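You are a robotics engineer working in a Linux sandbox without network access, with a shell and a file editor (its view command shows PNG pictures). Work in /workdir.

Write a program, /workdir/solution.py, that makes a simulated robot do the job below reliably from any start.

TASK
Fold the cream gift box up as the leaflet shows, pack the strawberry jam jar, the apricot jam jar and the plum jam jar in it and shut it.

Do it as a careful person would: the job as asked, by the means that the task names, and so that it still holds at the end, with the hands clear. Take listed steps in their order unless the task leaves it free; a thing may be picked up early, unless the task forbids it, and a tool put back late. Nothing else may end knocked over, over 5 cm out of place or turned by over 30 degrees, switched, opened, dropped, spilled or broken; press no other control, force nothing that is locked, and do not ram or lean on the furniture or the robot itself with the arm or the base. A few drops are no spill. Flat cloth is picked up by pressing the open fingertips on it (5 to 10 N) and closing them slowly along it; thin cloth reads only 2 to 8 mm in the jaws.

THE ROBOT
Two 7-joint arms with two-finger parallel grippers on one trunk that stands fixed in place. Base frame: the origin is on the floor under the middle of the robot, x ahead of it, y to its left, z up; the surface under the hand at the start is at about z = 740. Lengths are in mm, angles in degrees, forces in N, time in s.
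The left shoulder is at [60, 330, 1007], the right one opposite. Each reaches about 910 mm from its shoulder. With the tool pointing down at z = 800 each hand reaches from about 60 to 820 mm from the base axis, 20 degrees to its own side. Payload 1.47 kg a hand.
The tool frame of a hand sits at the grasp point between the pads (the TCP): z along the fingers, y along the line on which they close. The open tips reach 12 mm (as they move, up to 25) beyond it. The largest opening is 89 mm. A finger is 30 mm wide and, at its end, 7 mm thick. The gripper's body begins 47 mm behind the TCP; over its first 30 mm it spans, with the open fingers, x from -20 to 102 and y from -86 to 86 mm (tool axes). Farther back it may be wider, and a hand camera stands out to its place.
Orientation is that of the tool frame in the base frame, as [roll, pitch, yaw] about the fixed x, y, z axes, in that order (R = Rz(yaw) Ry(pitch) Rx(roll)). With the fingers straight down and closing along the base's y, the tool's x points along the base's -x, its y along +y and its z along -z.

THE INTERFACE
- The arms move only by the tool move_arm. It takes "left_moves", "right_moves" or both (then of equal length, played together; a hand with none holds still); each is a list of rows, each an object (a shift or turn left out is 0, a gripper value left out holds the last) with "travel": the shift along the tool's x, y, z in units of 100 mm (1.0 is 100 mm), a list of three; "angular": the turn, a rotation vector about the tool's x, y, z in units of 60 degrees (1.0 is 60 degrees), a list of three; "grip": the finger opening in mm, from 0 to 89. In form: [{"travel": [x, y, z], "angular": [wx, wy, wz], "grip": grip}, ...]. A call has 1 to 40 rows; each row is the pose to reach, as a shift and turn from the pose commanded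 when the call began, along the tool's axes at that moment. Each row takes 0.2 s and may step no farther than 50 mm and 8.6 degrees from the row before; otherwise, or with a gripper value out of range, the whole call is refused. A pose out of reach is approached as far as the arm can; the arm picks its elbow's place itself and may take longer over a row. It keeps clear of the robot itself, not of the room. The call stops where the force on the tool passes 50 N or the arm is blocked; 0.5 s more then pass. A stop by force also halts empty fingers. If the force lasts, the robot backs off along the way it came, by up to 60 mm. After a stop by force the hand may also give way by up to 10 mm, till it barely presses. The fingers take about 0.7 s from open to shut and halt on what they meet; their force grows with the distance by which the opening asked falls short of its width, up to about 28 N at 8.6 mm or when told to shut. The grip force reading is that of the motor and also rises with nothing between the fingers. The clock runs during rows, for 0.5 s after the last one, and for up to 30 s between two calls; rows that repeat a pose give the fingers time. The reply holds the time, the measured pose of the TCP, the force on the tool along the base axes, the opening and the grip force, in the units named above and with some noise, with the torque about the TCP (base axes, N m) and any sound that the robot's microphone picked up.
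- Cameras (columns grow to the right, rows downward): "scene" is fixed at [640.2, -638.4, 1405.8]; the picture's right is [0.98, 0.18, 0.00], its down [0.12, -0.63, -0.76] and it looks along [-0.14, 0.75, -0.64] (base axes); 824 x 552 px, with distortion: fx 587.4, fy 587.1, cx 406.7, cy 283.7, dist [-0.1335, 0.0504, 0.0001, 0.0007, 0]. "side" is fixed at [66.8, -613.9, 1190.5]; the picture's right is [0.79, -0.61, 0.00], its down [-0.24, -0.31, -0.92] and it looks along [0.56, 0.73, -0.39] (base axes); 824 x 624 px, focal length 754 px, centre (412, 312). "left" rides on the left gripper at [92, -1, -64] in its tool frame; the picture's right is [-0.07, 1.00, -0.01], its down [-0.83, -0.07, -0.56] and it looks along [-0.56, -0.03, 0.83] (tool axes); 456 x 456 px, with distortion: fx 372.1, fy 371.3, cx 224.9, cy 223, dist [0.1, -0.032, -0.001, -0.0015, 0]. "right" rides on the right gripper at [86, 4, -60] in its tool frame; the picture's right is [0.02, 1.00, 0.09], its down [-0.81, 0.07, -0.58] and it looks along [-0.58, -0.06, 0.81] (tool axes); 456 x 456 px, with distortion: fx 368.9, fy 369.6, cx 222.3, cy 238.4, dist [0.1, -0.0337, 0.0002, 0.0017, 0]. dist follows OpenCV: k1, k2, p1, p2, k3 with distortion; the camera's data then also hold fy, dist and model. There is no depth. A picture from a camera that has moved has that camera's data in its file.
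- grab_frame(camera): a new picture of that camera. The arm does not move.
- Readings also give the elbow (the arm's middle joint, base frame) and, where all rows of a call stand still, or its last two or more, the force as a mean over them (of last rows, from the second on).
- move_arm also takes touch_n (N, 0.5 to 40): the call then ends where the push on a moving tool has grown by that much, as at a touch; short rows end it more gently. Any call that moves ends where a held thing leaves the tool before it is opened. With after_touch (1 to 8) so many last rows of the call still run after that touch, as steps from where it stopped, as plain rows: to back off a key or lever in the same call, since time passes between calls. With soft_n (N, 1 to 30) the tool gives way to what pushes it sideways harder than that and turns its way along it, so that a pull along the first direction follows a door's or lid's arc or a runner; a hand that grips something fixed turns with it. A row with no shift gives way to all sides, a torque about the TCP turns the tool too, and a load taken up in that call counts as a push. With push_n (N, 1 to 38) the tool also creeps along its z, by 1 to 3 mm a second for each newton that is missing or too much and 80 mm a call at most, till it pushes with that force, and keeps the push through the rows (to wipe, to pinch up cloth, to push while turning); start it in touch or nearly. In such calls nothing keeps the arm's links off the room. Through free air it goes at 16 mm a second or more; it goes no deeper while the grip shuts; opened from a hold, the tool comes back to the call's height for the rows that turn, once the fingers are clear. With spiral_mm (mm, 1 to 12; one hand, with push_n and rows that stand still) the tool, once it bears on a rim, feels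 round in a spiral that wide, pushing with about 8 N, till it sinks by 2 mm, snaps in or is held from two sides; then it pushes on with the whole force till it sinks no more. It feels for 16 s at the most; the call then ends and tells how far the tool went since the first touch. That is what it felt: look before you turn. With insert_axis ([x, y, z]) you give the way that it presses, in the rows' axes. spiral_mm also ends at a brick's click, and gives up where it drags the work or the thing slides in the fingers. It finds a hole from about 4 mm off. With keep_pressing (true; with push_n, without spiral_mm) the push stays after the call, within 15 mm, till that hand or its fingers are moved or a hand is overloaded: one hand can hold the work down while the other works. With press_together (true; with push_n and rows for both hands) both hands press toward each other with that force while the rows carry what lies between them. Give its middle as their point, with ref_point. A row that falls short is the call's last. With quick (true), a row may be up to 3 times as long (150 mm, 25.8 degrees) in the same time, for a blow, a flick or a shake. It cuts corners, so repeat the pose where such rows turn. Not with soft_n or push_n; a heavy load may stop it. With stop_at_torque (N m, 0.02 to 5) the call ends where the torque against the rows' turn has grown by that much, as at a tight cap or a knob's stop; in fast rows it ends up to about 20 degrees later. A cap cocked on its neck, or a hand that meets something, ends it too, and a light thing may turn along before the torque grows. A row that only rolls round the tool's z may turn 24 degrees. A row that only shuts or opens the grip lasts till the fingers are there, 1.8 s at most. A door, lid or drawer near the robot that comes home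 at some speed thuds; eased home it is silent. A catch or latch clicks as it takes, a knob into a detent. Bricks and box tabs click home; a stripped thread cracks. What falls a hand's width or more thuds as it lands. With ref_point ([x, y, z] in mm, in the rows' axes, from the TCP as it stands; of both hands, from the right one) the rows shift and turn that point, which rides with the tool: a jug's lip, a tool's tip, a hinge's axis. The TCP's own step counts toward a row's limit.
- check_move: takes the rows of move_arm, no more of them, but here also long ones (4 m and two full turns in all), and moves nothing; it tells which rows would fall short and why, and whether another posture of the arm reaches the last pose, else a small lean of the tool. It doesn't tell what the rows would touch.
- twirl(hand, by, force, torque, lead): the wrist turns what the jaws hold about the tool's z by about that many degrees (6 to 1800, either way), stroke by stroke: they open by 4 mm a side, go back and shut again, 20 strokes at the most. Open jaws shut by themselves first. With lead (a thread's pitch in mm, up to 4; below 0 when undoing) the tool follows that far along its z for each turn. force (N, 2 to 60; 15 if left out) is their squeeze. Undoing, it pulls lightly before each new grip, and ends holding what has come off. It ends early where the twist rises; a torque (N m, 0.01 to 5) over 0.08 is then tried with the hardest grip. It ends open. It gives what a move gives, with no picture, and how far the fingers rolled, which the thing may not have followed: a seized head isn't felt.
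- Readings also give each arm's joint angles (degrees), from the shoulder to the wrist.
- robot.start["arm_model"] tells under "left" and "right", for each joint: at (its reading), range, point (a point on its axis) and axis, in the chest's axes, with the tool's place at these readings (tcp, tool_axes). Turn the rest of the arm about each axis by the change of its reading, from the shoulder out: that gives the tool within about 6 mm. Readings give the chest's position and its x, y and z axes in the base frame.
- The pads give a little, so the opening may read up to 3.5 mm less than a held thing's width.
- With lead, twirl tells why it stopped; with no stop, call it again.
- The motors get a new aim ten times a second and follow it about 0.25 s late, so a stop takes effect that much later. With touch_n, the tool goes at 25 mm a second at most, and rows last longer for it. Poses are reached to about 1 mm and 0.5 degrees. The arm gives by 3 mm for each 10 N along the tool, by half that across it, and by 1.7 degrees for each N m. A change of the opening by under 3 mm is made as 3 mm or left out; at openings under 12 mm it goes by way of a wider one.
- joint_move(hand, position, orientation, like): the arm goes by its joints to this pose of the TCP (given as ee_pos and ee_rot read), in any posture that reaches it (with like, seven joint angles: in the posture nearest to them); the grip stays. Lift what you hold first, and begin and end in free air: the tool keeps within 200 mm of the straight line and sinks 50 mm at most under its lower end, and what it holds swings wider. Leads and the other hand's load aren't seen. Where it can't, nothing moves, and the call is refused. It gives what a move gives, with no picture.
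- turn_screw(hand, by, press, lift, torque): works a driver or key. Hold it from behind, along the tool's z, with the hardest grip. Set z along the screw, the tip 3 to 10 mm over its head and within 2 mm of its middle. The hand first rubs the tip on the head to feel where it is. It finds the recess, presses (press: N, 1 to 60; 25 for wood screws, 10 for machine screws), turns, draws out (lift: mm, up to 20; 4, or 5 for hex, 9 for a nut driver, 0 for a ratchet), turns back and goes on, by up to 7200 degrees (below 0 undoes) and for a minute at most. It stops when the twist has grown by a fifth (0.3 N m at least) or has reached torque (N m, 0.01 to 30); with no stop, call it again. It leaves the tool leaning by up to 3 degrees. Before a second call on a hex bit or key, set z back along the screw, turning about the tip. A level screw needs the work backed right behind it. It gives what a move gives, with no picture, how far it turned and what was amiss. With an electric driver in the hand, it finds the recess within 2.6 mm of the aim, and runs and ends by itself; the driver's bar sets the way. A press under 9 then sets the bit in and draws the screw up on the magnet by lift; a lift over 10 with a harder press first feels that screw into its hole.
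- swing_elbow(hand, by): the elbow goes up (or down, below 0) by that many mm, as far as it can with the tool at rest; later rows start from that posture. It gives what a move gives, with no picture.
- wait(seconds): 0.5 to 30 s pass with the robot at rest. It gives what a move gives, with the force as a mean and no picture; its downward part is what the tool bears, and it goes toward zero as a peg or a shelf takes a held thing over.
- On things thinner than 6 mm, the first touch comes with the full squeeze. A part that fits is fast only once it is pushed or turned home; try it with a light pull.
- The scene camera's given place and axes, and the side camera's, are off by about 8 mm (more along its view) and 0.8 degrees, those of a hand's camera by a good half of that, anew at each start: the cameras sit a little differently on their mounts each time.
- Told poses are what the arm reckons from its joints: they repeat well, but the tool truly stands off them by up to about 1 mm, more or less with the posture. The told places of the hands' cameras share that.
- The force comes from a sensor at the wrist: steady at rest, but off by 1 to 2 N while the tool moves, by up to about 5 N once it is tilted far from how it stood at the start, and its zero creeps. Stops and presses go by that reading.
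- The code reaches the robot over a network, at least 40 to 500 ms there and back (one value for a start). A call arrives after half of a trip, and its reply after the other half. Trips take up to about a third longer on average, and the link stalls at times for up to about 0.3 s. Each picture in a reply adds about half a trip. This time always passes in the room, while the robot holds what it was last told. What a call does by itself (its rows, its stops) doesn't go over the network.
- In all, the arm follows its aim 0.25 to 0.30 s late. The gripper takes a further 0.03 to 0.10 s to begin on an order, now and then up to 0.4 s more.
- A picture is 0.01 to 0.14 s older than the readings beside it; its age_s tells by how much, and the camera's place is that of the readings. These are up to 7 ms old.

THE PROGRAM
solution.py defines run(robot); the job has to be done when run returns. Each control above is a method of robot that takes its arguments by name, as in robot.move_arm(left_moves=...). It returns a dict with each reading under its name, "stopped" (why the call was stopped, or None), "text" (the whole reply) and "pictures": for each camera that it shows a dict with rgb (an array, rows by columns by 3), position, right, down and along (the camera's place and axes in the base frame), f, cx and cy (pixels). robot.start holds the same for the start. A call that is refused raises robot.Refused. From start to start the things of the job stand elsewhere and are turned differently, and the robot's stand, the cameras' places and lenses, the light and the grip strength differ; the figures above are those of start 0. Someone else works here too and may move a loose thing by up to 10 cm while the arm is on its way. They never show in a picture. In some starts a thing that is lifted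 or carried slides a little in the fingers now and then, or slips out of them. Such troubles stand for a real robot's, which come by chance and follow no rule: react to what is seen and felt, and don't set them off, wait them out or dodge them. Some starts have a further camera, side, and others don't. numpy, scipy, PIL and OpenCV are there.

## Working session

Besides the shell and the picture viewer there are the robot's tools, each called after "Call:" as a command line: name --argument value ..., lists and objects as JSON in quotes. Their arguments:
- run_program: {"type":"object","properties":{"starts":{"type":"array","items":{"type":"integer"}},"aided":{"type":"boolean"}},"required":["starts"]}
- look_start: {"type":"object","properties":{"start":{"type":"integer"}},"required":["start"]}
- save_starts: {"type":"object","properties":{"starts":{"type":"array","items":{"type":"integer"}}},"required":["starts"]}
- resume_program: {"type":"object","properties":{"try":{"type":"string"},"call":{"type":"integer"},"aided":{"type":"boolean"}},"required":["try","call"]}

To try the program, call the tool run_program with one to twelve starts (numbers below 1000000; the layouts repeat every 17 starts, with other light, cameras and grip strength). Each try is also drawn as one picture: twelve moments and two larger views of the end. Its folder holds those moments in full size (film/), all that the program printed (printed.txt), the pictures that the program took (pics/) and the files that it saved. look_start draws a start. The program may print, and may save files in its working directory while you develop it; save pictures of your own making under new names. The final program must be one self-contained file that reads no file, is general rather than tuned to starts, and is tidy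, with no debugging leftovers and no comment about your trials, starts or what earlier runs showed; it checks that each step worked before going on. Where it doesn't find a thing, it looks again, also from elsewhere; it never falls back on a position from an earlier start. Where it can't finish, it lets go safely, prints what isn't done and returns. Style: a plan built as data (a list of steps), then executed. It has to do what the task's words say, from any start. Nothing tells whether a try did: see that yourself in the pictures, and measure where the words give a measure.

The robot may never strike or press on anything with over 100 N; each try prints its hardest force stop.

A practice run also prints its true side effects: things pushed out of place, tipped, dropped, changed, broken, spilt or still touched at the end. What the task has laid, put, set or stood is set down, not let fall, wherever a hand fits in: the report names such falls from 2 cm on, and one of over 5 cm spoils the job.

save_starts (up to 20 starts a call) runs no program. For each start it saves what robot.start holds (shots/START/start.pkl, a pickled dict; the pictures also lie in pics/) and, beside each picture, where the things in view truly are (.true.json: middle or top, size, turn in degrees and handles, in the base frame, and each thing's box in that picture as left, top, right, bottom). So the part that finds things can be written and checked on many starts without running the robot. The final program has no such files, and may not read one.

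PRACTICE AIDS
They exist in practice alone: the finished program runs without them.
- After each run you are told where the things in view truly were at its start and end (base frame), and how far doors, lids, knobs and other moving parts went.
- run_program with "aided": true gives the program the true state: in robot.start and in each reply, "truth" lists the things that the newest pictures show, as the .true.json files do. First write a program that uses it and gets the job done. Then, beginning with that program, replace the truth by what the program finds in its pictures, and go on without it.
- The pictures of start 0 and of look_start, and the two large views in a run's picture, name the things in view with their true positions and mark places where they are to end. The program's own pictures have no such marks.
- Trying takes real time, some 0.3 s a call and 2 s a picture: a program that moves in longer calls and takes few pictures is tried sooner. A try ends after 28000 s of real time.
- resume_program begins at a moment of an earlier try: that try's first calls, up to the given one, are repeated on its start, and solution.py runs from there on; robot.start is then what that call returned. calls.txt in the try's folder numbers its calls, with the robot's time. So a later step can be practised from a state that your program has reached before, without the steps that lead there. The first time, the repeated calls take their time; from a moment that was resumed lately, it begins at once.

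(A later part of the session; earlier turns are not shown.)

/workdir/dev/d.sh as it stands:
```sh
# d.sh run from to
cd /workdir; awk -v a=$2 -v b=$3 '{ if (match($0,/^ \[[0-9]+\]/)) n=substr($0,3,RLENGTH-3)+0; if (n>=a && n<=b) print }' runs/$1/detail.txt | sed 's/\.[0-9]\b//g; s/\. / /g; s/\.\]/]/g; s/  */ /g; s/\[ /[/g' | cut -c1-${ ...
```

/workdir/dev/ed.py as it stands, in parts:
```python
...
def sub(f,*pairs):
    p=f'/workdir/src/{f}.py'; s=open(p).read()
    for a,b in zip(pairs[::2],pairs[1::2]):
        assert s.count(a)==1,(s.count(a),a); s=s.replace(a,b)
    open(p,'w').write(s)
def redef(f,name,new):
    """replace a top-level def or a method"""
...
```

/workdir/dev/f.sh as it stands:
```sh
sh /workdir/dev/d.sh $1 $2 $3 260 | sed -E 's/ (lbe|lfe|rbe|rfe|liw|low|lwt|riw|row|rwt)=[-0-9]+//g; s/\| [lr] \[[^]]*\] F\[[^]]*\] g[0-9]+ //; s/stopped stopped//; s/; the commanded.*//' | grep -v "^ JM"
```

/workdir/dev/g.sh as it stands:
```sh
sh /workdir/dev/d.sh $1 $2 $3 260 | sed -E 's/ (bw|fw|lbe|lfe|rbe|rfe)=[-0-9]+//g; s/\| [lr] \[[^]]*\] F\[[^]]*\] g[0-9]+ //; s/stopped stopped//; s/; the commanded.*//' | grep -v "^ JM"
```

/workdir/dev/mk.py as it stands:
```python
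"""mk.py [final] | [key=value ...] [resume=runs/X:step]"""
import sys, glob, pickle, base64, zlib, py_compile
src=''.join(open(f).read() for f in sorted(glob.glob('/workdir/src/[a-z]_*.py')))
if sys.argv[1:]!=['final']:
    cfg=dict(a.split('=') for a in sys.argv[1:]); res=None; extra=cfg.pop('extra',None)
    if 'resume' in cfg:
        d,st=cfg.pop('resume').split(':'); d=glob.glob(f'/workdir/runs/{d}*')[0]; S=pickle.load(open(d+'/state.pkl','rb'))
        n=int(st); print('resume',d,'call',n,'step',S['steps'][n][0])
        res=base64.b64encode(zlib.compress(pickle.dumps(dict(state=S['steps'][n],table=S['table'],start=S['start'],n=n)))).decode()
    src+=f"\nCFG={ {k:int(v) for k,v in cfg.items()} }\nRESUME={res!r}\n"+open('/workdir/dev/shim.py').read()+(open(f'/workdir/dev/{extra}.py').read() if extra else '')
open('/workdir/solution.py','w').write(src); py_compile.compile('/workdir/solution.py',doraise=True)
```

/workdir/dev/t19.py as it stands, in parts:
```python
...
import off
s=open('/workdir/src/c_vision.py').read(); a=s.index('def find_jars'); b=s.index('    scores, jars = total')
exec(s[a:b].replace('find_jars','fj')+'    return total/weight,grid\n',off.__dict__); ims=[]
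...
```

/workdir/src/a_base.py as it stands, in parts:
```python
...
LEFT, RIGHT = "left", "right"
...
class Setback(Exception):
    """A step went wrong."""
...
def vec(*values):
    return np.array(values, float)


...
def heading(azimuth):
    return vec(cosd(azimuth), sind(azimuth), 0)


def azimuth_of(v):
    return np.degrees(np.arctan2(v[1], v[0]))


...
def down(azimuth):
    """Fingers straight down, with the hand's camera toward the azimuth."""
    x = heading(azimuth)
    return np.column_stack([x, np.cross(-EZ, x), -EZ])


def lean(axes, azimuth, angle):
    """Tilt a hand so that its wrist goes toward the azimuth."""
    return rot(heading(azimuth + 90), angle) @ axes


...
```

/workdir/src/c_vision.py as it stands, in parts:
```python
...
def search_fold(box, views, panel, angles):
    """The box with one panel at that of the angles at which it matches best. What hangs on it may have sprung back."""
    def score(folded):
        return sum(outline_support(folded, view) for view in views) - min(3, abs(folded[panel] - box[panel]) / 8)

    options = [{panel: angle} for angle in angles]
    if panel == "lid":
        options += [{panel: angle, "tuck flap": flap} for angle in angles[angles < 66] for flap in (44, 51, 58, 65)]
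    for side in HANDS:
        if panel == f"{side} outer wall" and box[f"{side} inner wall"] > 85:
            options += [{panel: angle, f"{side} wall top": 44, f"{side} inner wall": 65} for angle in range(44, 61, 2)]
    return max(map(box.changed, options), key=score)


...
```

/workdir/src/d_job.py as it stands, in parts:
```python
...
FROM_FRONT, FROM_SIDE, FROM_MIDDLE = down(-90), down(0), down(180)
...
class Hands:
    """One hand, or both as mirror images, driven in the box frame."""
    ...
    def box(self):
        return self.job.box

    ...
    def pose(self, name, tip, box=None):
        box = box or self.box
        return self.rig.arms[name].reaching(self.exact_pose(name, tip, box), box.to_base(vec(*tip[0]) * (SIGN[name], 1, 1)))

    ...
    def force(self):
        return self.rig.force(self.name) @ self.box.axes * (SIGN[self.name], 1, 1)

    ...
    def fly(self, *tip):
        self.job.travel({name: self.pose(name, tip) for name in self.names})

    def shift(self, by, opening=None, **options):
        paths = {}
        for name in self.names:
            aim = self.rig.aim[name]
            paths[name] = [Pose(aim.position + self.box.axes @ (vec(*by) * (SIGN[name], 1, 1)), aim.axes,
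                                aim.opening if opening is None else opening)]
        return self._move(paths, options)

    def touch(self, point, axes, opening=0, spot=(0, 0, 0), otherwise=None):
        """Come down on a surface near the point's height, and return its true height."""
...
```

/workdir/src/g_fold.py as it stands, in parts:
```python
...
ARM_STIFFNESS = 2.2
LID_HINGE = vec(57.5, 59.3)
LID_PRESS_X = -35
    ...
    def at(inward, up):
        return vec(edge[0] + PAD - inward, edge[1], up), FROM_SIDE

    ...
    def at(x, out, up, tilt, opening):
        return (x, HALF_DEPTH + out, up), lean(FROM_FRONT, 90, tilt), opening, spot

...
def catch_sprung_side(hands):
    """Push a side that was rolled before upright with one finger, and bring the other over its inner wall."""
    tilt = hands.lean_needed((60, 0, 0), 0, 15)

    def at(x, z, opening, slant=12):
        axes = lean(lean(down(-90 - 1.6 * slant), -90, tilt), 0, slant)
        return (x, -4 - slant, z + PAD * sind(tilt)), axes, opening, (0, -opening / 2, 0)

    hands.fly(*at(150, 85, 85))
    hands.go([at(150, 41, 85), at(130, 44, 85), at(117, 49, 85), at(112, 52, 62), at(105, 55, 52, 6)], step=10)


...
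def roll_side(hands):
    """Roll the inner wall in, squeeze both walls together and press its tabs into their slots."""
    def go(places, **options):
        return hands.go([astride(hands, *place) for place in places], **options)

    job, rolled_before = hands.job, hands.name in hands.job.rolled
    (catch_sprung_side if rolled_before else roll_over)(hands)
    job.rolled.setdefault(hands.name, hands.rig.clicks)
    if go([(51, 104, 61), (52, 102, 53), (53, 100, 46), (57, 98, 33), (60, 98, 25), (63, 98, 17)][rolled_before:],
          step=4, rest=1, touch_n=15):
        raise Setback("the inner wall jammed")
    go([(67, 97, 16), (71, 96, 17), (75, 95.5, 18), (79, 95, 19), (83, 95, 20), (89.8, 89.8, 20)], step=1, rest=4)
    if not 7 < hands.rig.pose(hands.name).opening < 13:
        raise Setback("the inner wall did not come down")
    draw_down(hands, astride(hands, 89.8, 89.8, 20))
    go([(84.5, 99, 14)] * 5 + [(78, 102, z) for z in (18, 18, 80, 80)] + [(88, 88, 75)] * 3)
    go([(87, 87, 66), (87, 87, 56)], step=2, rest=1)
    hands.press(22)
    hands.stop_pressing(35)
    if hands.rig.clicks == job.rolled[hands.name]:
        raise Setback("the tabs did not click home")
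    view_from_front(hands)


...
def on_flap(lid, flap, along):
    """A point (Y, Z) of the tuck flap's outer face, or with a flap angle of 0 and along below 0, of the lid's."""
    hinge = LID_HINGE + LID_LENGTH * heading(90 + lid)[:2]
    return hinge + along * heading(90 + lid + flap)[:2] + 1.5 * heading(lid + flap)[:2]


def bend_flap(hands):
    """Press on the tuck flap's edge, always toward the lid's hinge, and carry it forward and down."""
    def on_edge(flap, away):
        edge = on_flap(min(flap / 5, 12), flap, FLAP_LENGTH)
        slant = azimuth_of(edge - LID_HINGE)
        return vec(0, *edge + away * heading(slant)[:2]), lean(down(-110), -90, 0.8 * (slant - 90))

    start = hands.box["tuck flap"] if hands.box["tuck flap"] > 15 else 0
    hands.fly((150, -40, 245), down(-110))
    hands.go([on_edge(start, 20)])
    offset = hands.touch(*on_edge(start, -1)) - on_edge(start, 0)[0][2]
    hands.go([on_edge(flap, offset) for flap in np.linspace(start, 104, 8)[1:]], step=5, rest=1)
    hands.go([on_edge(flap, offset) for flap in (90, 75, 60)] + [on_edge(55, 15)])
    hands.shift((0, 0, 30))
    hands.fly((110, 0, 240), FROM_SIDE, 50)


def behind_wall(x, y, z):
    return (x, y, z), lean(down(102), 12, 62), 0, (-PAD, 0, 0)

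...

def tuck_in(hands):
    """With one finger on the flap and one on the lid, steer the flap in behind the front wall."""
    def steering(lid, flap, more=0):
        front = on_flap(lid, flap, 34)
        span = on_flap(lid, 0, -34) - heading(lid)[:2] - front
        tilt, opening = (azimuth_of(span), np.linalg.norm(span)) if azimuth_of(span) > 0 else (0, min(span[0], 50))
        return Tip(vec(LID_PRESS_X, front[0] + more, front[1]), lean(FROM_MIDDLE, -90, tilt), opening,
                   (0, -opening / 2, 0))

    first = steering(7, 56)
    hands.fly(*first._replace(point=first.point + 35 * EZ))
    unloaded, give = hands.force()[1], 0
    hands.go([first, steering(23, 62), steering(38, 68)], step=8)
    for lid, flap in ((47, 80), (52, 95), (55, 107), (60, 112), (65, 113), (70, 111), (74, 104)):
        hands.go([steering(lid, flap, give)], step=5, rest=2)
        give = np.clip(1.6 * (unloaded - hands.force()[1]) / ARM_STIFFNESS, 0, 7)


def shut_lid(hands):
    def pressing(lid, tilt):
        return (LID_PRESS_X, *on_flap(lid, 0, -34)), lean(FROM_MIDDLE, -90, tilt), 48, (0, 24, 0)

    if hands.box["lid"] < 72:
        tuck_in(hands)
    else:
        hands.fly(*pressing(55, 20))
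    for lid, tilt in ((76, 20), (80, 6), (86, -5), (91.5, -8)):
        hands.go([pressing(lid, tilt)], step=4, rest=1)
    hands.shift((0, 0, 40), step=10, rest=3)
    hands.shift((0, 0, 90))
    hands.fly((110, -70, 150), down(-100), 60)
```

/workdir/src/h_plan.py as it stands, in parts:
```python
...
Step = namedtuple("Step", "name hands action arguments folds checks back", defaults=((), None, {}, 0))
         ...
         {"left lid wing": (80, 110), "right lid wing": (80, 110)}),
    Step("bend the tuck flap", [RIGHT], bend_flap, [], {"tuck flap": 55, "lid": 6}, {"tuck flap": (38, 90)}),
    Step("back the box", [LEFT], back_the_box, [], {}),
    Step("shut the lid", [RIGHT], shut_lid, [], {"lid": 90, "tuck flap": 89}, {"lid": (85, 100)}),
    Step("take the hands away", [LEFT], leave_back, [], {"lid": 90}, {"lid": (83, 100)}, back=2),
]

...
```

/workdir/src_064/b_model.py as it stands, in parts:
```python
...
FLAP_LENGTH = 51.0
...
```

```bash
cd /workdir && cp -r src src_069 && python3 - <<'EOF'
import sys; sys.path.insert(0,'/workdir/dev')
from ed import *
redef('g_fold.py','bend_flap','''def bend_flap(hands):
    """Press on the tuck flap's edge, toward the lid's hinge, until its crease gives, and carry it forward and down."""
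    lid, start = hands.box["lid"], hands.box["tuck flap"]

    def on_edge(flap, away):
        edge = on_flap(np.interp(flap, (start, start + 15, start + 50, 104), (lid, lid + 3, lid - 4, 12)), flap, FLAP_LENGTH)
        slant = azimuth_of(edge - LID_HINGE)
        return vec(0, *edge + away * heading(slant)[:2]), lean(down(-110), -90, 0.8 * (slant - 90))

    if start > 44:
        return
    hands.fly((150, -40, 245), down(-110))
    hands.go([on_edge(start, 20)])
    offset = hands.touch(*on_edge(start, -1)) - on_edge(start, 0)[0][2]
    hands.go([on_edge(flap, offset - 1.5) for flap in np.linspace(start, 102, 8)], step=5, rest=1)
    hands.go([on_edge(flap, offset) for flap in (90, 75, 60)] + [on_edge(60, 15)])
    hands.shift((0, 0, 30))
    hands.fly((110, 0, 240), FROM_SIDE, 50)
''')
redef('g_fold.py','tuck_in','''def tuck_in(hands):
    """Push the lid over with one finger, set the other on the flap and steer that in behind the front wall."""
    def pushing(lid, tilt=0, opening=84, away=(0, 0)):
        return (LID_PRESS_X, *on_flap(lid, 0, -12) + away), lean(FROM_MIDDLE, -90, tilt), opening, (0, opening / 2, 0)

    def steering(lid, flap, more=0):
        front = on_flap(lid, flap, 34)
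        span = on_flap(lid, 0, -34) - heading(lid)[:2] - front
        tilt, opening = (azimuth_of(span), np.linalg.norm(span)) if azimuth_of(span) > 0 else (0, min(span[0], 50))
        return (LID_PRESS_X, *front + (more, 0)), lean(FROM_MIDDLE, -90, tilt), opening, (0, -opening / 2, 0)

    start = min(hands.box["lid"], 45)
    hands.fly(*pushing(start, away=(12, 60)))
    unloaded, give = hands.force(), 0
    hands.go([pushing(start, away=(12, 0))] + [pushing(lid) for lid in np.linspace(start, 50, 6)]
             + [pushing(50, -8, opening) for opening in (80, 65, 50, 50)] + [steering(50, 66)], step=8)
    for lid, flap in ((51, 80), (52, 95), (55, 107), (60, 112), (65, 113), (70, 111), (74, 104)):
        hands.go([steering(lid, flap, give)], step=5, rest=2)
        give = np.clip(1.6 * (unloaded - hands.force())[1] / ARM_STIFFNESS, 0, 7)
''')
sub('g_fold.py','''    for lid, tilt in ((76, 20), (80, 6), (86, -5), (91.5, -8)):
        hands.go''','''    for lid, tilt in ((76, 20), (80, 6), (86, -5), (91.5, -8)):
        if np.linalg.norm(hands.force()) > 11:
            raise Setback("the tuck flap does not go in")
        hands.go''')
sub('g_fold.py','''    hands.go([at(150, 41, 85), at(130, 44, 85), at(117, 49, 85), at(112, 52, 62), at(105, 55, 52, 6)], step=10)''',
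'''    hands.go([at(150, 41, 85), at(130, 44, 85), at(117, 49, 85), at(106, 52, 80), at(100, 54, 72), at(100, 54, 60),
              at(101, 54, 50, 8)], step=10)''')
sub('g_fold.py','''    if not 7 < hands.rig.pose(hands.name).opening < 13:
''','''    if hands.rig.pose(hands.name).opening > 13:
        go([(70, 99, z) for z in (20, 20, 8)] + [(89.8, 89.8, 8)] * 6 + [(83, 97, z) for z in (8, 8, 8, 20)]
           + [(89.8, 89.8, 20)], step=5, rest=4)
    if not 7 < hands.rig.pose(hands.name).opening < 13:
''')
sub('c_vision.py','for flap in (44, 51, 58, 65)]','for flap in (0, 44, 51, 58, 65)]')
sub('h_plan.py','''    Step("bend the tuck flap", [RIGHT], bend_flap, [], {"tuck flap": 55, "lid": 6}, {"tuck flap": (38, 90)}),
    Step("back the box", [LEFT], back_the_box, [], {}),
''','''    Step("back the box", [LEFT], back_the_box, [], {}),
    Step("bend the tuck flap", [RIGHT], bend_flap, [], {"lid": 2, "tuck flap": 52},
         {"lid": (-20, 100), "tuck flap": (40, 125)}),
''')
sub('h_plan.py','{"lid": (83, 100)}, back=2)','{"lid": (83, 100)}, back=3)')
EOF
cat dev/ed.py | head -20; python3 dev/mk.py resume=069_start14:370 stop=27 halt=1
```

```text
import re
def sub(f,*pairs):
    p=f'/workdir/src/{f}.py'; s=open(p).read()
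    for a,b in zip(pairs[::2],pairs[1::2]):
        assert s.count(a)==1,(s.count(a),a); s=s.replace(a,b)
    open(p,'w').write(s)
def redef(f,name,new):
    """replace a top-level def or a method"""
    p=f'/workdir/src/{f}.py'; L=open(p).read().split('\n')
    ix=[i for i,l in enumerate(L) if re.match(rf'(    )?def {name}\(',l)]; assert len(ix)==1,(name,ix); i=ix[0]; ind=len(L[i])-len(L[i].lstrip()); j=i+1
    while j<len(L) and (not L[j].strip() or len(L[j])-len(L[j].lstrip())>ind): j+=1
    if new.strip():
        while not L[j-1].strip(): j-=1
    L[i:j]=new.strip('\n').split('\n') if new.strip() else []; open(p,'w').write('\n'.join(L))
resume /workdir/runs/069_start14 call 370 step 25Traceback (most recent call last):
  File "<stdin>", line 3, in <module>
  File "/workdir/dev/ed.py", line 9, in redef
    p=f'/workdir/src/{f}.py'; L=open(p).read().split('\n')
                                ~~~~^^^
FileNotFoundError: [Errno 2] No such file or directory: '/workdir/src/g_fold.py.py'
```

Call:
resume_program --try "runs/069_start14" --call 370 --aided true

```text
start 14: the program ran to its end; ended at 608 s after 10 calls; force stops 0; side effects: jam box right side is still touched; jam box right inner is still touched; jam box left side is still touched; jam box left inner is still touched; picture: runs/071_start14/film.png
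truly, at the start (base frame, mm): cream gift box middle [606.0, -123.0, 739.0], turned -99.0 degrees; strawberry jam jar middle [602.0, 316.0, 755.0], turned -27.0 degrees; cream gift box inside top [609.0, -124.0, 740.0], turned -99.0 degrees; apricot jam jar middle [742.0, 116.0, 755.0], turned 26.0 degrees; plum jam jar middle [545.0, 191.0, 755.0], turned 169.0 degrees; cream gift box back wall middle [690.0, -137.0, 739.0], turned to -0.0 degrees (shut 90.0, open 0.0); cream gift box right outer wall middle [586.0, -244.0, 739.0], turned to 0.2 degrees (shut 90.0, open 0.0); cream gift box right back ear middle [670.0, -250.0, 739.0], turned to -0.0 degrees (shut 90.0, open 0.0); cream gift box right wall top middle [580.0, -276.0, 739.0], turned to 0.0 degrees (shut 90.0, open 0.0); cream gift box front wall middle [521.0, -109.0, 739.0], turned to 0.0 degrees (shut 90.0, open 0.0); cream gift box right front ear middle [504.0, -223.0, 739.0], turned to -0.0 degrees (shut 90.0, open 0.0); cream gift box right inner wall middle [575.0, -307.0, 739.0], turned to 0.0 degrees (shut 90.0, open 0.0); cream gift box lid middle [773.0, -150.0, 739.0], turned to 0.0 degrees (shut 90.0, open 0.0); cream gift box right lid wing middle [757.0, -252.0, 739.0], turned to 0.0 degrees (shut 90.0, open 0.0); cream gift box left back ear middle [707.0, -23.0, 739.0], turned to 0.0 degrees (shut 90.0, open 0.0); cream gift box left outer wall middle [625.0, -2.0, 739.0], turned to -0.0 degrees (shut 90.0, open 0.0)
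truly, at the end (base frame, mm): cream gift box middle [514.0, -2.0, 740.0], turned -92.0 degrees; strawberry jam jar middle [602.0, 316.0, 755.0], turned -27.0 degrees; cream gift box inside top [518.0, -2.0, 741.0], turned -92.0 degrees; apricot jam jar middle [762.0, 153.0, 755.0], turned 29.0 degrees; plum jam jar middle [534.0, 371.0, 755.0], turned -170.0 degrees; cream gift box right inner wall middle [511.0, -88.0, 772.0], turned to 109.0 degrees (shut 90.0, open 0.0); cream gift box left wall top middle [517.0, 89.0, 797.0], turned to 92.5 degrees (shut 90.0, open 0.0); cream gift box right outer wall middle [511.0, -95.0, 770.0], turned to 89.9 degrees (shut 90.0, open 0.0); cream gift box right wall top middle [511.0, -91.0, 800.0], turned to 71.1 degrees (shut 90.0, open 0.0); cream gift box left outer wall middle [518.0, 92.0, 768.0], turned to 89.7 degrees (shut 90.0, open 0.0); cream gift box left inner wall middle [517.0, 85.0, 768.0], turned to 87.9 degrees (shut 90.0, open 0.0); cream gift box right front ear middle [479.0, -90.0, 769.0], turned to 89.5 degrees (shut 90.0, open 0.0); cream gift box left front ear middle [485.0, 90.0, 767.0], turned to 89.5 degrees (shut 90.0, open 0.0); cream gift box left lid wing middle [578.0, 100.0, 853.0], turned to 0.0 degrees (shut 90.0, open 0.0); cream gift box right lid wing middle [572.0, -106.0, 854.0], turned to -1.4 degrees (shut 90.0, open 0.0); cream gift box front wall middle [457.0, 1.0, 768.0], turned to 88.7 degrees (shut 90.0, open 0.0)
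truly, parts that move: cream gift box back wall turns from 90 (shut) to 0 (open) degrees: -0 at the start, -0 to 163 on the way, 88.3 at the end; cream gift box right outer wall turns from 90 (shut) to 0 (open) degrees: 0.2 at the start, -0 to 90.3 on the way, 89.9 at the end; cream gift box right back ear turns from 90 (shut) to 0 (open) degrees: -0 at the start, -78.8 to 154.8 on the way, 89.6 at the end; cream gift box right wall top turns from 90 (shut) to 0 (open) degrees: 0 at the start, 0 to 98.5 on the way, 71.1 at the end; cream gift box front wall turns from 90 (shut) to 0 (open) degrees: 0 at the start, 0 to 162 on the way, 88.7 at the end; cream gift box right front ear turns from 90 (shut) to 0 (open) degrees: -0 at the start, -75.9 to 159.5 on the way, 89.5 at the end; cream gift box right inner wall turns from 90 (shut) to 0 (open) degrees: 0 at the start, 0 to 109.5 on the way, 109 at the end; cream gift box lid turns from 90 (shut) to 0 (open) degrees: 0 at the start, -1 to 11.5 on the way, -0.9 at the end
```

```bash
cd /workdir && r=$(ls runs | tail -1); echo $r; sh dev/g.sh $r 374 400 | cut -c1-130
```

```text
071_start14
 [374] 601 |*r [79 -4 16] F[-2 0 -0] g34 liw=88 low=90 lwt=93 riw=52 row=89 rwt=98 @514,-2,737/-92/0
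 [375] 606 |*r [87 -4 19] F[-3 0 -0] g18 liw=88 low=90 lwt=93 riw=87 row=89 rwt=81 @514,-3,739/-92/1
 SETBACK the inner wall did not come down
 [376] 607 | r [87 -4 19] F[-3 0 -0] g18 liw=88 low=90 lwt=93 riw=89 row=89 rwt=80 @514,-3,738/-92/1
HALT
```

```bash
cd /workdir && python3 - <<'EOF'
import sys; sys.path.insert(0,'/workdir/dev')
from ed import *
redef('g_fold','bend_flap','''def bend_flap(hands):
    """Press on the tuck flap's edge, toward the lid's hinge, until its crease gives, and carry it forward and down."""
    lid, start = hands.box["lid"], hands.box["tuck flap"]

    def on_edge(flap, away):
        edge = on_flap(np.interp(flap, (start, start + 15, start + 50, 104), (lid, lid + 3, lid - 4, 12)), flap, FLAP_LENGTH)
        slant = azimuth_of(edge - LID_HINGE)
        return vec(0, *edge + away * heading(slant)[:2]), lean(down(-110), -90, 0.8 * (slant - 90))

    if start > 44:
        return
    hands.fly((150, -40, 245), down(-110))
    hands.go([on_edge(start, 20)])
    offset = hands.touch(*on_edge(start, -1)) - on_edge(start, 0)[0][2]
    hands.go([on_edge(flap, offset - 1.5) for flap in np.linspace(start, 102, 8)], step=5, rest=1)
    hands.go([on_edge(flap, offset) for flap in (90, 75, 60)] + [on_edge(60, 15)])
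    hands.shift((0, 0, 30))
    hands.fly((110, 0, 240), FROM_SIDE, 50)
''')
redef('g_fold','tuck_in','''def tuck_in(hands):
    """Push the lid over with one finger, set the other on the flap and steer that in behind the front wall."""
    def pushing(lid, tilt=0, opening=84, away=(0, 0)):
        return (LID_PRESS_X, *on_flap(lid, 0, -12) + away), lean(FROM_MIDDLE, -90, tilt), opening, (0, opening / 2, 0)

    def steering(lid, flap, more=0):
        front = on_flap(lid, flap, 34)
        span = on_flap(lid, 0, -34) - heading(lid)[:2] - front
        tilt, opening = (azimuth_of(span), np.linalg.norm(span)) if azimuth_of(span) > 0 else (0, min(span[0], 50))
        return (LID_PRESS_X, *front + (more, 0)), lean(FROM_MIDDLE, -90, tilt), opening, (0, -opening / 2, 0)

    start = min(hands.box["lid"], 45)
    hands.fly(*pushing(start, away=(12, 60)))
    unloaded, give = hands.force(), 0
    hands.go([pushing(start, away=(12, 0))] + [pushing(lid) for lid in np.linspace(start, 50, 6)]
             + [pushing(50, -8, opening) for opening in (80, 65, 50, 50)] + [steering(50, 66)], step=8)
    for lid, flap in ((51, 80), (52, 95), (55, 107), (60, 112), (65, 113), (70, 111), (74, 104)):
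        hands.go([steering(lid, flap, give)], step=5, rest=2)
        give = np.clip(1.6 * (unloaded - hands.force())[1] / ARM_STIFFNESS, 0, 7)
''')
sub('g_fold','''    for lid, tilt in ((76, 20), (80, 6), (86, -5), (91.5, -8)):
        hands.go''','''    for lid, tilt in ((76, 20), (80, 6), (86, -5), (91.5, -8)):
        if np.linalg.norm(hands.force()) > 11:
            raise Setback("the tuck flap does not go in")
        hands.go''')
sub('g_fold','''    hands.go([at(150, 41, 85), at(130, 44, 85), at(117, 49, 85), at(112, 52, 62), at(105, 55, 52, 6)], step=10)''',
'''    hands.go([at(150, 41, 85), at(130, 44, 85), at(117, 49, 85), at(106, 52, 80), at(100, 54, 72), at(100, 54, 60),
              at(101, 54, 50, 8)], step=10)''')
sub('g_fold','''    if not 7 < hands.rig.pose(hands.name).opening < 13:
''','''    if hands.rig.pose(hands.name).opening > 13:
        go([(70, 99, z) for z in (20, 20, 8)] + [(89.8, 89.8, 8)] * 6 + [(83, 97, z) for z in (8, 8, 8, 20)]
           + [(89.8, 89.8, 20)], step=5, rest=4)
    if not 7 < hands.rig.pose(hands.name).opening < 13:
''')
sub('c_vision','for flap in (44, 51, 58, 65)]','for flap in (0, 44, 51, 58, 65)]')
sub('h_plan','''    Step("bend the tuck flap", [RIGHT], bend_flap, [], {"tuck flap": 55, "lid": 6}, {"tuck flap": (38, 90)}),
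    Step("back the box", [LEFT], back_the_box, [], {}),
''','''    Step("back the box", [LEFT], back_the_box, [], {}),
    Step("bend the tuck flap", [RIGHT], bend_flap, [], {"lid": 2, "tuck flap": 52},
         {"lid": (-20, 100), "tuck flap": (40, 125)}),
''')
sub('h_plan','{"lid": (83, 100)}, back=2)','{"lid": (83, 100)}, back=3)')
EOF
python3 dev/mk.py resume=069_start14:370 stop=27 halt=1
```

```text
resume /workdir/runs/069_start14 call 370 step 25
```

Call:
resume_program --try "runs/069_start14" --call 370 --aided true

```text
start 14: the program ran to its end; ended at 650 s after 35 calls; force stops 0; side effects: none; picture: runs/072_start14/film.png
truly, at the start (base frame, mm): cream gift box middle [606.0, -123.0, 739.0], turned -99.0 degrees; strawberry jam jar middle [602.0, 316.0, 755.0], turned -27.0 degrees; cream gift box inside top [609.0, -124.0, 740.0], turned -99.0 degrees; apricot jam jar middle [742.0, 116.0, 755.0], turned 26.0 degrees; plum jam jar middle [545.0, 191.0, 755.0], turned 169.0 degrees; cream gift box back wall middle [690.0, -137.0, 739.0], turned to -0.0 degrees (shut 90.0, open 0.0); cream gift box right outer wall middle [586.0, -244.0, 739.0], turned to 0.2 degrees (shut 90.0, open 0.0); cream gift box right back ear middle [670.0, -250.0, 739.0], turned to -0.0 degrees (shut 90.0, open 0.0); cream gift box right wall top middle [580.0, -276.0, 739.0], turned to 0.0 degrees (shut 90.0, open 0.0); cream gift box front wall middle [521.0, -109.0, 739.0], turned to 0.0 degrees (shut 90.0, open 0.0); cream gift box right front ear middle [504.0, -223.0, 739.0], turned to -0.0 degrees (shut 90.0, open 0.0); cream gift box right inner wall middle [575.0, -307.0, 739.0], turned to 0.0 degrees (shut 90.0, open 0.0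); cream gift box lid middle [773.0, -150.0, 739.0], turned to 0.0 degrees (shut 90.0, open 0.0); cream gift box right lid wing middle [757.0, -252.0, 739.0], turned to 0.0 degrees (shut 90.0, open 0.0); cream gift box left back ear middle [707.0, -23.0, 739.0], turned to 0.0 degrees (shut 90.0, open 0.0); cream gift box left outer wall middle [625.0, -2.0, 739.0], turned to -0.0 degrees (shut 90.0, open 0.0)
truly, at the end (base frame, mm): cream gift box middle [514.0, -1.0, 739.0], turned -92.0 degrees; strawberry jam jar middle [602.0, 316.0, 755.0], turned -27.0 degrees; apricot jam jar middle [762.0, 153.0, 755.0], turned 29.0 degrees; plum jam jar middle [534.0, 371.0, 755.0], turned -170.0 degrees; cream gift box right lid wing middle [570.0, -107.0, 852.0], turned to -1.4 degrees (shut 90.0, open 0.0); cream gift box left lid wing middle [577.0, 100.0, 852.0], turned to 0.0 degrees (shut 90.0, open 0.0); cream gift box right wall top middle [511.0, -92.0, 796.0], turned to 92.7 degrees (shut 90.0, open 0.0); cream gift box left wall top middle [518.0, 89.0, 797.0], turned to 91.2 degrees (shut 90.0, open 0.0); cream gift box right outer wall middle [511.0, -95.0, 768.0], turned to 89.5 degrees (shut 90.0, open 0.0); mixer handle middle [483.0, -421.0, 754.0], turned -6.0 degrees; cream gift box left outer wall middle [518.0, 92.0, 768.0], turned to 89.5 degrees (shut 90.0, open 0.0); cream gift box left inner wall middle [517.0, 85.0, 768.0], turned to 88.1 degrees (shut 90.0, open 0.0); cream gift box tuck flap middle [575.0, -4.0, 932.0], turned to 1.0 degrees (shut 90.0, open 0.0); cream gift box lid middle [573.0, -4.0, 852.0], turned to -0.9 degrees (shut 90.0, open 0.0); cream gift box front wall middle [457.0, 1.0, 767.0], turned to 89.3 degrees (shut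 90.0, open 0.0); thrust ring middle [625.0, -411.0, 742.0], turned -130.0 degrees
truly, parts that move: cream gift box back wall turns from 90 (shut) to 0 (open) degrees: -0 at the start, -0 to 89.3 on the way, 89.3 at the end; cream gift box right outer wall turns from 90 (shut) to 0 (open) degrees: 0.2 at the start, 0.2 to 90.4 on the way, 89.5 at the end; cream gift box right back ear turns from 90 (shut) to 0 (open) degrees: -0 at the start, -0 to 90 on the way, 89.5 at the end; cream gift box right wall top turns from 90 (shut) to 0 (open) degrees: 0 at the start, 0 to 99.1 on the way, 92.7 at the end; cream gift box front wall turns from 90 (shut) to 0 (open) degrees: 0 at the start, 0 to 89.3 on the way, 89.3 at the end; cream gift box right front ear turns from 90 (shut) to 0 (open) degrees: -0 at the start, -0 to 90 on the way, 89.5 at the end; cream gift box right inner wall turns from 90 (shut) to 0 (open) degrees: 0 at the start, 0 to 108.9 on the way, 86.5 at the end; cream gift box lid turns from 90 (shut) to 0 (open) degrees: 0 at the start, -0.9 to 0 on the way, -0.9 at the end
```

```bash
cd /workdir && r=$(ls runs | tail -1); echo $r; sh dev/g.sh $r 374 400 | cut -c1-130; python3 dev/mk.py resume=069_start14:383 stop=26 halt=1
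```

```text
072_start14
 [374] 600 |*r [79 -4 17] F[-1 -0 1 ] g35 liw=88 low=90 lwt=93 riw=51 row=90 rwt=99 @514,-2,737/-92/0
 [375] 606 |*r [90 -4 18] F[-2 0 -0] g9 liw=88 low=90 lwt=92 riw=109 row=90 rwt=71 @514,-2,738/-92/1
 [376] 608 |*r [90 -4 16] F[-1 -2 7] g9 liw=88 low=90 lwt=92 riw=108 row=90 rwt=72 @515,-2,737/-91/0
 [377] 610 |*r [90 -3 16] F[-3 -1 10] g9 liw=88 low=90 lwt=92 riw=108 row=90 rwt=72 @515,-2,737/-91/0
 [378] 612 |*r [90 -3 16] F[-4 -3 15] g9 liw=88 low=90 lwt=92 riw=107 row=90 rwt=73 @515,-2,737/-91/0
 [379] 614 |*r [90 -3 15] F[-5 -4 19] g9 liw=88 low=90 lwt=92 riw=105 row=90 rwt=75 @515,-2,737/-91/0
 [380] 615 |*r [90 -3 15] F[-5 -4 22] g9 liw=88 low=90 lwt=92 riw=102 row=90 rwt=78 @515,-2,737/-91/0
 [381] 617 |*r [91 -3 14] F[-6 -3 27] g9 liw=88 low=90 lwt=92 riw=100 row=90 rwt=81 @515,-2,737/-91/0
 !! 381 heard click, click
 [382] 620 |*r [90 -3 14] F[-0 -0 3] g9 liw=88 low=90 lwt=92 riw=99 row=90 rwt=81 @515,-1,737/-91/0
 [383] 623 |*r [87 -4 74] F[0 0 -0] g0 liw=88 low=90 lwt=92 riw=98 row=90 rwt=81 @514,-1,737/-91/0
 [384] 626 |*r [85 -4 61 ] F[0 -3 9] g0 liw=88 low=90 lwt=92 riw=98 row=90 rwt=81 @515,-1,737/-91/0
 [385] 629 |*r [85 -4 59] F[1 -2 21] g0 liw=88 low=90 lwt=92 riw=86 row=90 rwt=94 @515,-1,737/-91/0
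 [386] 630 |*r [88 -7 81 ] F[0 0 -0] g0 liw=88 low=90 lwt=92 riw=86 row=90 rwt=93 @514,-1,737/-92/0
 [387] 633 |*r [179 -79 110] F[0 0 -0] g60 liw=88 low=90 lwt=92 rwt=93 @514,-1,737/-92/0
 [388] 634 | r [179 -79 110] F[0 0 -0] g60 liw=88 low=90 lwt=92 rwt=93 @514,-1,737/-92/0
 loc 317 0.78 err[1 0 1 0] row=90(90)
26 [392] t=634 let go of the left wall
 [393] 638 |*l [89 -8 32 ] F[-0 -0 0 ] g25 liw=88 low=90 lwt=91 row=90 rwt=93 @514,-1,737/-92/0
 [394] 640 |*l [90 -21 92 ] F[-0 0 0 ] g25 liw=88 low=90 lwt=91 rwt=93 @514,-1,737/-92/0
 [395] 641 | r [180 -81 110] F[0 0 -0] g60 liw=88 low=90 lwt=91 rwt=93 @514,-1,737/-92/0
 [396] 642 |*l [143 -35 116 ] F[-0 0 0] g37 |*r [203 -74 129] F[-0 0 -0] g60 liw=88 low=90 lwt=91 row=90 rwt=93 @514,-1,737/-92/0
 [397] 644 | r [203 -74 129] F[-0 0 -0] g60 liw=88 low=90 lwt=91 row=90 rwt=93 @514,-1,737/-92/0
 [398] 645 |*l [197 -47 142] F[-0 0 -0] g48 |*r [227 -66 150] F[0 0 -0] g60 liw=88 low=90 lwt=91 row=90 rwt=93 @514,-1,737/-92/0
 [399] 646 | r [226 -66 150 ] F[-0 0 -0] g60 liw=88 low=90 lwt=91 row=90 rwt=93 @514,-1,737/-92/0
 [400] 647 |*l [250 -60 169] F[-0 0 -0] g59 |*r [249 -59 169] F[-0 0 -0] g60 liw=88 low=90 lwt=91 row=90 rwt=93 @514,-1,737/-92/0
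resume /workdir/runs/069_start14 call 383 step 25
```

Call:
resume_program --try "runs/069_start14" --call 383 --aided true

```text
start 14: the program ran to its end; ended at 658 s after 18 calls; force stops 0; side effects: jam box left side is still touched; jam box left inner is still touched; picture: runs/073_start14/film.png
truly, at the start (base frame, mm): cream gift box middle [606.0, -123.0, 739.0], turned -99.0 degrees; strawberry jam jar middle [602.0, 316.0, 755.0], turned -27.0 degrees; cream gift box inside top [609.0, -124.0, 740.0], turned -99.0 degrees; apricot jam jar middle [742.0, 116.0, 755.0], turned 26.0 degrees; plum jam jar middle [545.0, 191.0, 755.0], turned 169.0 degrees; cream gift box back wall middle [690.0, -137.0, 739.0], turned to -0.0 degrees (shut 90.0, open 0.0); cream gift box right outer wall middle [586.0, -244.0, 739.0], turned to 0.2 degrees (shut 90.0, open 0.0); cream gift box right back ear middle [670.0, -250.0, 739.0], turned to -0.0 degrees (shut 90.0, open 0.0); cream gift box right wall top middle [580.0, -276.0, 739.0], turned to 0.0 degrees (shut 90.0, open 0.0); cream gift box front wall middle [521.0, -109.0, 739.0], turned to 0.0 degrees (shut 90.0, open 0.0); cream gift box right front ear middle [504.0, -223.0, 739.0], turned to -0.0 degrees (shut 90.0, open 0.0); cream gift box right inner wall middle [575.0, -307.0, 739.0], turned to 0.0 degrees (shut 90.0, open 0.0); cream gift box lid middle [773.0, -150.0, 739.0], turned to 0.0 degrees (shut 90.0, open 0.0); cream gift box right lid wing middle [757.0, -252.0, 739.0], turned to 0.0 degrees (shut 90.0, open 0.0); cream gift box left back ear middle [707.0, -23.0, 739.0], turned to 0.0 degrees (shut 90.0, open 0.0); cream gift box left outer wall middle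 [625.0, -2.0, 739.0], turned to -0.0 degrees (shut 90.0, open 0.0)
truly, at the end (base frame, mm): cream gift box middle [514.0, -2.0, 739.0], turned -92.0 degrees; strawberry jam jar middle [602.0, 316.0, 755.0], turned -27.0 degrees; cream gift box inside top [518.0, -2.0, 740.0], turned -92.0 degrees; apricot jam jar middle [762.0, 153.0, 755.0], turned 29.0 degrees; plum jam jar middle [534.0, 371.0, 755.0], turned -170.0 degrees; cream gift box left wall top middle [517.0, 88.0, 797.0], turned to 92.3 degrees (shut 90.0, open 0.0); cream gift box left inner wall middle [517.0, 85.0, 768.0], turned to 88.2 degrees (shut 90.0, open 0.0); cream gift box left outer wall middle [518.0, 92.0, 768.0], turned to 89.6 degrees (shut 90.0, open 0.0); cream gift box left front ear middle [486.0, 90.0, 767.0], turned to 89.5 degrees (shut 90.0, open 0.0); cream gift box left back ear middle [549.0, 87.0, 767.0], turned to 89.5 degrees (shut 90.0, open 0.0); cream gift box left lid wing middle [577.0, 99.0, 852.0], turned to 0.0 degrees (shut 90.0, open 0.0); cream gift box front wall middle [457.0, 1.0, 767.0], turned to 89.3 degrees (shut 90.0, open 0.0); cream gift box back wall middle [571.0, -4.0, 768.0], turned to 89.3 degrees (shut 90.0, open 0.0); cream gift box lid middle [573.0, -4.0, 852.0], turned to -0.9 degrees (shut 90.0, open 0.0); cream gift box right wall top middle [511.0, -92.0, 796.0], turned to 92.7 degrees (shut 90.0, open 0.0); cream gift box right outer wall middle [511.0, -95.0, 768.0], turned to 89.5 degrees (shut 90.0, open 0.0)
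truly, parts that move: cream gift box back wall turns from 90 (shut) to 0 (open) degrees: -0 at the start, -0 to 89.3 on the way, 89.3 at the end; cream gift box right outer wall turns from 90 (shut) to 0 (open) degrees: 0.2 at the start, 0.2 to 90.4 on the way, 89.5 at the end; cream gift box right back ear turns from 90 (shut) to 0 (open) degrees: -0 at the start, -0 to 89.8 on the way, 85.4 at the end; cream gift box right wall top turns from 90 (shut) to 0 (open) degrees: 0 at the start, 0 to 99.2 on the way, 92.7 at the end; cream gift box front wall turns from 90 (shut) to 0 (open) degrees: 0 at the start, 0 to 89.3 on the way, 89.3 at the end; cream gift box right front ear turns from 90 (shut) to 0 (open) degrees: -0 at the start, -0 to 90 on the way, 89.5 at the end; cream gift box right inner wall turns from 90 (shut) to 0 (open) degrees: 0 at the start, 0 to 108.9 on the way, 86.5 at the end; cream gift box lid turns from 90 (shut) to 0 (open) degrees: 0 at the start, -0.9 to 0 on the way, -0.9 at the end
```

```bash
cd /workdir && r=$(ls runs | tail -1); echo $r; sh dev/g.sh $r 384 392 | cut -c1-130; tail -3 runs/$r/log.txt; python3 dev/mk.py resume=069_start12:636 halt=1
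```

```text
073_start14
 [384] 623 |*r [110 -2 93] F[0 0 -0] g86 liw=88 low=90 lwt=92 riw=46 row=51 rwt=56 @514,-2,737/-92/0
 [385] 627 |*r [76 -7 59] F[1 -1 4] g50 liw=88 low=90 lwt=92 riw=46 row=87 rwt=56 @516,0,737/-91/0
 [386] 630 |*r [80 -4 17 ] F[-0 0 0] g35 liw=88 low=90 lwt=92 riw=69 row=88 rwt=83 @514,-2,737/-91/0
 [387] 636 |*r [89 -4 19] F[-1 0 -1] g9 liw=88 low=90 lwt=92 riw=109 row=90 rwt=71 @514,-2,737/-91/0
 [388] 638 |*r [89 -4 17] F[-2 -2 8] g9 liw=88 low=90 lwt=92 riw=108 row=90 rwt=72 @514,-2,737/-91/0
 [389] 640 |*r [89 -4 17] F[-4 -2 12] g9 liw=88 low=90 lwt=92 riw=107 row=90 rwt=74 @514,-2,737/-91/0
 [390] 642 |*r [90 -3 16] F[-4 -2 16] g9 liw=88 low=90 lwt=92 riw=100 row=90 rwt=80 @515,-2,737/-91/0
 !! 390 heard click, click
 [391] 644 |*r [89 -3 16] F[0 0 4] g9 liw=88 low=90 lwt=92 riw=100 row=90 rwt=80 @515,-2,737/-91/0
 [392] 647 |*r [87 -4 74] F[-0 0 -0] g0 liw=88 low=90 lwt=92 riw=99 row=90 rwt=80 @514,-2,737/-92/0
   !! 390 heard click, click
 loc 315 0.78 err[1.3 0.8 1.2 0.6] row=90(90)
HALT
resume /workdir/runs/069_start12 call 636 step 33
```

Call:
resume_program --try "runs/069_start12" --call 636 --aided true

```text
start 12: the program ran to its end; ended at 1222 s after 35 calls; force stops 1, the hardest at 54 N; side effects: jam box lid is still touched; jam box flap is still touched; picture: runs/074_start12/film.png
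truly, at the start (base frame, mm): cream gift box middle [526.0, 30.0, 741.0], turned -177.0 degrees; strawberry jam jar middle [663.0, 321.0, 758.0], turned 140.0 degrees; cream gift box inside top [526.0, 26.0, 742.0], turned -177.0 degrees; apricot jam jar middle [402.0, 418.0, 758.0], turned -166.0 degrees; plum jam jar middle [537.0, 278.0, 758.0], turned 30.0 degrees; cream gift box right back ear middle [416.0, -60.0, 741.0], turned to 0.0 degrees (shut 90.0, open 0.0); cream gift box back wall middle [531.0, -56.0, 741.0], turned to -0.0 degrees (shut 90.0, open 0.0); cream gift box right lid wing middle [432.0, -146.0, 741.0], turned to 0.0 degrees (shut 90.0, open 0.0); cream gift box right outer wall middle [404.0, 23.0, 741.0], turned to -0.0 degrees (shut 90.0, open 0.0); cream gift box lid middle [535.0, -139.0, 741.0], turned to -0.0 degrees (shut 90.0, open 0.0); cream gift box right wall top middle [371.0, 21.0, 741.0], turned to -0.0 degrees (shut 90.0, open 0.0); cream gift box right inner wall middle [340.0, 20.0, 741.0], turned to -0.0 degrees (shut 90.0, open 0.0); cream gift box tuck flap middle [540.0, -219.0, 741.0], turned to -0.0 degrees (shut 90.0, open 0.0); cream gift box right front ear middle [407.0, 108.0, 741.0], turned to -0.0 degrees (shut 90.0, open 0.0); cream gift box left back ear middle [645.0, -48.0, 741.0], turned to 0.0 degrees (shut 90.0, open 0.0); cream gift box front wall middle [521.0, 115.0, 741.0], turned to 0.0 degrees (shut 90.0, open 0.0)
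truly, at the end (base frame, mm): cream gift box middle [361.0, 43.0, 741.0], turned -86.0 degrees; strawberry jam jar middle [349.0, 5.0, 761.0], turned 100.0 degrees; apricot jam jar middle [344.0, 81.0, 761.0], turned 69.0 degrees; plum jam jar middle [388.0, 46.0, 761.0], turned -5.0 degrees; cream gift box lid middle [414.0, 47.0, 854.0], turned to 1.9 degrees (shut 90.0, open 0.0); cream gift box left lid wing middle [386.0, 127.0, 853.0], turned to 90.9 degrees (shut 90.0, open 0.0); cream gift box tuck flap middle [388.0, 45.0, 898.0], turned to 109.8 degrees (shut 90.0, open 0.0); cream gift box left wall top middle [354.0, 133.0, 799.0], turned to 88.1 degrees (shut 90.0, open 0.0); cream gift box back wall middle [417.0, 48.0, 770.0], turned to 90.8 degrees (shut 90.0, open 0.0); cream gift box left back ear middle [385.0, 136.0, 768.0], turned to 89.5 degrees (shut 90.0, open 0.0); cream gift box left inner wall middle [354.0, 130.0, 770.0], turned to 91.2 degrees (shut 90.0, open 0.0); cream gift box left outer wall middle [354.0, 137.0, 770.0], turned to 89.5 degrees (shut 90.0, open 0.0); cream gift box right lid wing middle [399.0, -36.0, 853.0], turned to 91.1 degrees (shut 90.0, open 0.0); cream gift box front wall middle [304.0, 39.0, 769.0], turned to 89.5 degrees (shut 90.0, open 0.0); cream gift box right wall top middle [367.0, -47.0, 799.0], turned to 89.4 degrees (shut 90.0, open 0.0); cream gift box right outer wall middle [368.0, -50.0, 770.0], turned to 89.5 degrees (shut 90.0, open 0.0)
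truly, parts that move: cream gift box right back ear turns from 90 (shut) to 0 (open) degrees: 0 at the start, -78.8 to 156.3 on the way, 89.5 at the end; cream gift box back wall turns from 90 (shut) to 0 (open) degrees: -0 at the start, -0 to 162.9 on the way, 90.8 at the end; cream gift box right lid wing turns from 90 (shut) to 0 (open) degrees: 0 at the start, -0.7 to 171.9 on the way, 91.1 at the end; cream gift box right outer wall turns from 90 (shut) to 0 (open) degrees: -0 at the start, -0 to 90.4 on the way, 89.5 at the end; cream gift box lid turns from 90 (shut) to 0 (open) degrees: -0 at the start, -8.2 to 10.9 on the way, 1.9 at the end; cream gift box right wall top turns from 90 (shut) to 0 (open) degrees: -0 at the start, -0 to 98.8 on the way, 89.4 at the end; cream gift box right inner wall turns from 90 (shut) to 0 (open) degrees: -0 at the start, -0 to 110 on the way, 89.9 at the end; cream gift box tuck flap turns from 90 (shut) to 0 (open) degrees: -0 at the start, -0 to 112.8 on the way, 109.8 at the end
```

```bash
cd /workdir && r=$(ls runs | tail -1); echo $r; sh dev/f.sh $r 636 720 | sed -E 's/ (llw|rlw)=[0-9]+//g' | cut -c1-110
```

```text
074_start12
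 [637] 1152 |*l [111 103 69] F[0 -0 0] g0 bw=90 @443,50,739/-88/0
 !! elbow 637 [269, 353, 1218]
 [638] 1154 |*l [41 87 37] F[1 0 0 ] g0 bw=90 fw=89 @443,50,739/-88/0
 [639] 1156 |*l [42 71 37] F[0 1 -0] g0 bw=90 fw=89 @442,50,739/-87/0
 [640] 1158 | r [147 23 174] F[-0 -0 0] g50 bw=90 fw=89 @441,50,739/-87/0
 loc 326 0.66 err[-0 -1 -0 -0] 
34 [644] t=1158 bend the tuck flap
 [645] 1163 |*r [150 -40 245] F[-0 -1 1] g0 bw=90 fw=89 @441,50,739/-87/0
 [646] 1166 |*r [0 61 240] F[0 -1 0] g0 bw=90 fw=89 @441,50,739/-87/0
 [647] 1168 |*r [-0 60 223] F[0 -1 1 ] g0 bw=90 fw=89 @441,50,739/-87/0
 [648] 1170 |*r [-0 60 220] F[-0 -1 1] g0 bw=90 fw=89 @441,50,739/-87/0
 !! 648  in row 5 (right hand): the force on the tool changed by as much as was asked
 [649] 1177 |*r [-0 -11 148] F[-1 -1 3] g0 bw=90 fw=89 l=10 tf=102 @441,50,739/-87/0
 [650] 1179 |*r [0 13 211] F[-0 -0 0] g0 bw=90 fw=89 tf=52 @441,50,739/-87/0
 [651] 1180 |*r [0 13 241] F[-0 -1 0] g0 bw=90 fw=89 tf=52 @441,50,739/-87/0
 [652] 1185 |*r [110 0 240] F[-0 -1 1] g49 bw=90 fw=89 tf=52 @441,50,739/-87/0
 [653] 1186 | r [110 0 240] F[-0 -1 1] g49 bw=90 fw=89 tf=52 @441,50,739/-87/0
 loc 596 0.80 err[-0 0 -0 -0] l=-0(-1) tf=52(52)
35 [657] t=1186 shut the lid
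 [658] 1197 |*r [-35 28 216] F[0 -1 1] g83 bw=90 fw=89 tf=52 @441,50,739/-87/0
 [659] 1205 |*r [-36 -32 122 ] F[-0 -0 8] g53 bw=89 fw=89 l=-7 tf=75 @364,41,739/-82/0
 [660] 1208 |*r [-37 -28 112] F[-0 -1 8] g54 bw=88 fw=89 l=-8 tf=87 @364,41,740/-82/1
 [661] 1209 |*r [-36 -23 110] F[1 0 10] g55 bw=89 fw=89 l=-8 tf=93 @363,41,739/-83/0
 [662] 1211 |*r [-36 -22 109] F[2 0 16] g54 bw=89 fw=89 l=-4 tf=98 @362,41,739/-83/0
 [663] 1213 |*r [-36 -20 107] F[6 0 27 ] g54 bw=90 fw=90 l=-2 tf=105 @362,42,739/-84/0
 [664] 1215 |*r [-36 -22 106] F[9 0 35] g53 bw=90 fw=90 tf=109 @361,42,739/-84/0
 [665] 1216 |*r [-36 -21 105] F[12 -0 45] g54 bw=90 fw=90 l=3 tf=113 @361,42,739/-84/0
 [666] 1218 |*r [-38 -21 107] F[-0 -1 6] g51 bw=91 fw=90 l=2 tf=110 @361,43,739/-85/0
 !! 666  in row 2 (right hand): the force on the tool passed its limit at 54 N (the readings are from after th
 SETBACK stopped in row 2 (right hand): the force on the tool passed its limit at 54 N (the readings are from 
 [667] 1219 | r [-38 -19 109] F[0 -0 8] g51 bw=91 fw=90 l=2 tf=110 @361,43,739/-85/0
HALT
```

```bash
cd /workdir && python3 - <<'EOF'
import sys; sys.path.insert(0,'/workdir/dev')
from ed import *
redef('g_fold','tuck_in','''def expect_little_force(hands):
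    if np.linalg.norm(hands.force()) > 11:
        raise Setback("the tuck flap does not go in")


def tuck_in(hands):
    """With one finger on the flap and one on the lid, steer the flap in behind the front wall."""
    def steering(lid, flap, away=(0, 0)):
        front = on_flap(lid, flap, np.interp(flap, (70, 100), (27, 34)))
        span = on_flap(lid, 0, -34) - heading(lid)[:2] - front
        tilt, opening = (azimuth_of(span), np.linalg.norm(span)) if azimuth_of(span) > 0 else (0, np.clip(span[0], 42, 50))
        return (LID_PRESS_X, *front + away), lean(FROM_MIDDLE, -90, tilt), opening, (0, -opening / 2, 0)

    # A lid that has been bent before gives way sooner.
    lids = [np.interp(hands.box["lid"], (0, 46), ends) for ends in ((0, 46), (6, 58), (20, 58), (42, 57), (52, 55))]
    hands.fly(*steering(lids[0], 50, (0, 35)))
    unloaded, give = hands.force()[1], 0
    hands.go([steering(lid, flap) for lid, flap in zip(lids, (50, 65, 78, 90))], step=8)
    for lid, flap in ((lids[-1], 99), (55, 107), (60, 112), (65, 113), (70, 111), (74, 104)):
        expect_little_force(hands)
        hands.go([steering(lid, flap, (give, 0))], step=5, rest=2)
        give = np.clip(1.6 * (unloaded - hands.force()[1]) / ARM_STIFFNESS, 0, 7)
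''')
sub('g_fold','''        if np.linalg.norm(hands.force()) > 11:
            raise Setback("the tuck flap does not go in")
        hands.go([pressing''','''        expect_little_force(hands)
        hands.go([pressing''')
EOF
cat > dev/x_split.py <<'EOF'

_go = Hands.go
def go(self, tips, **o):
    if self.job.stepname != 'shut the lid' or 'touch_n' in o: return _go(self, tips, **o)
    for t in tips: _go(self, [t], **o)
Hands.go = go
EOF
cat > dev/l.sh <<'EOF'
cd /workdir; r=${3:-$(ls -t runs | head -1)}; echo $r; sh dev/f.sh $r $1 $2 | sed -E 's/ (llw|rlw|bw|fw)=[0-9]+//g' | grep -v "held thing" | cut -c1-100
EOF
python3 dev/mk.py resume=074_start12:657 halt=1 extra=x_split
```

```text
resume /workdir/runs/074_start12 call 657 step 35
```

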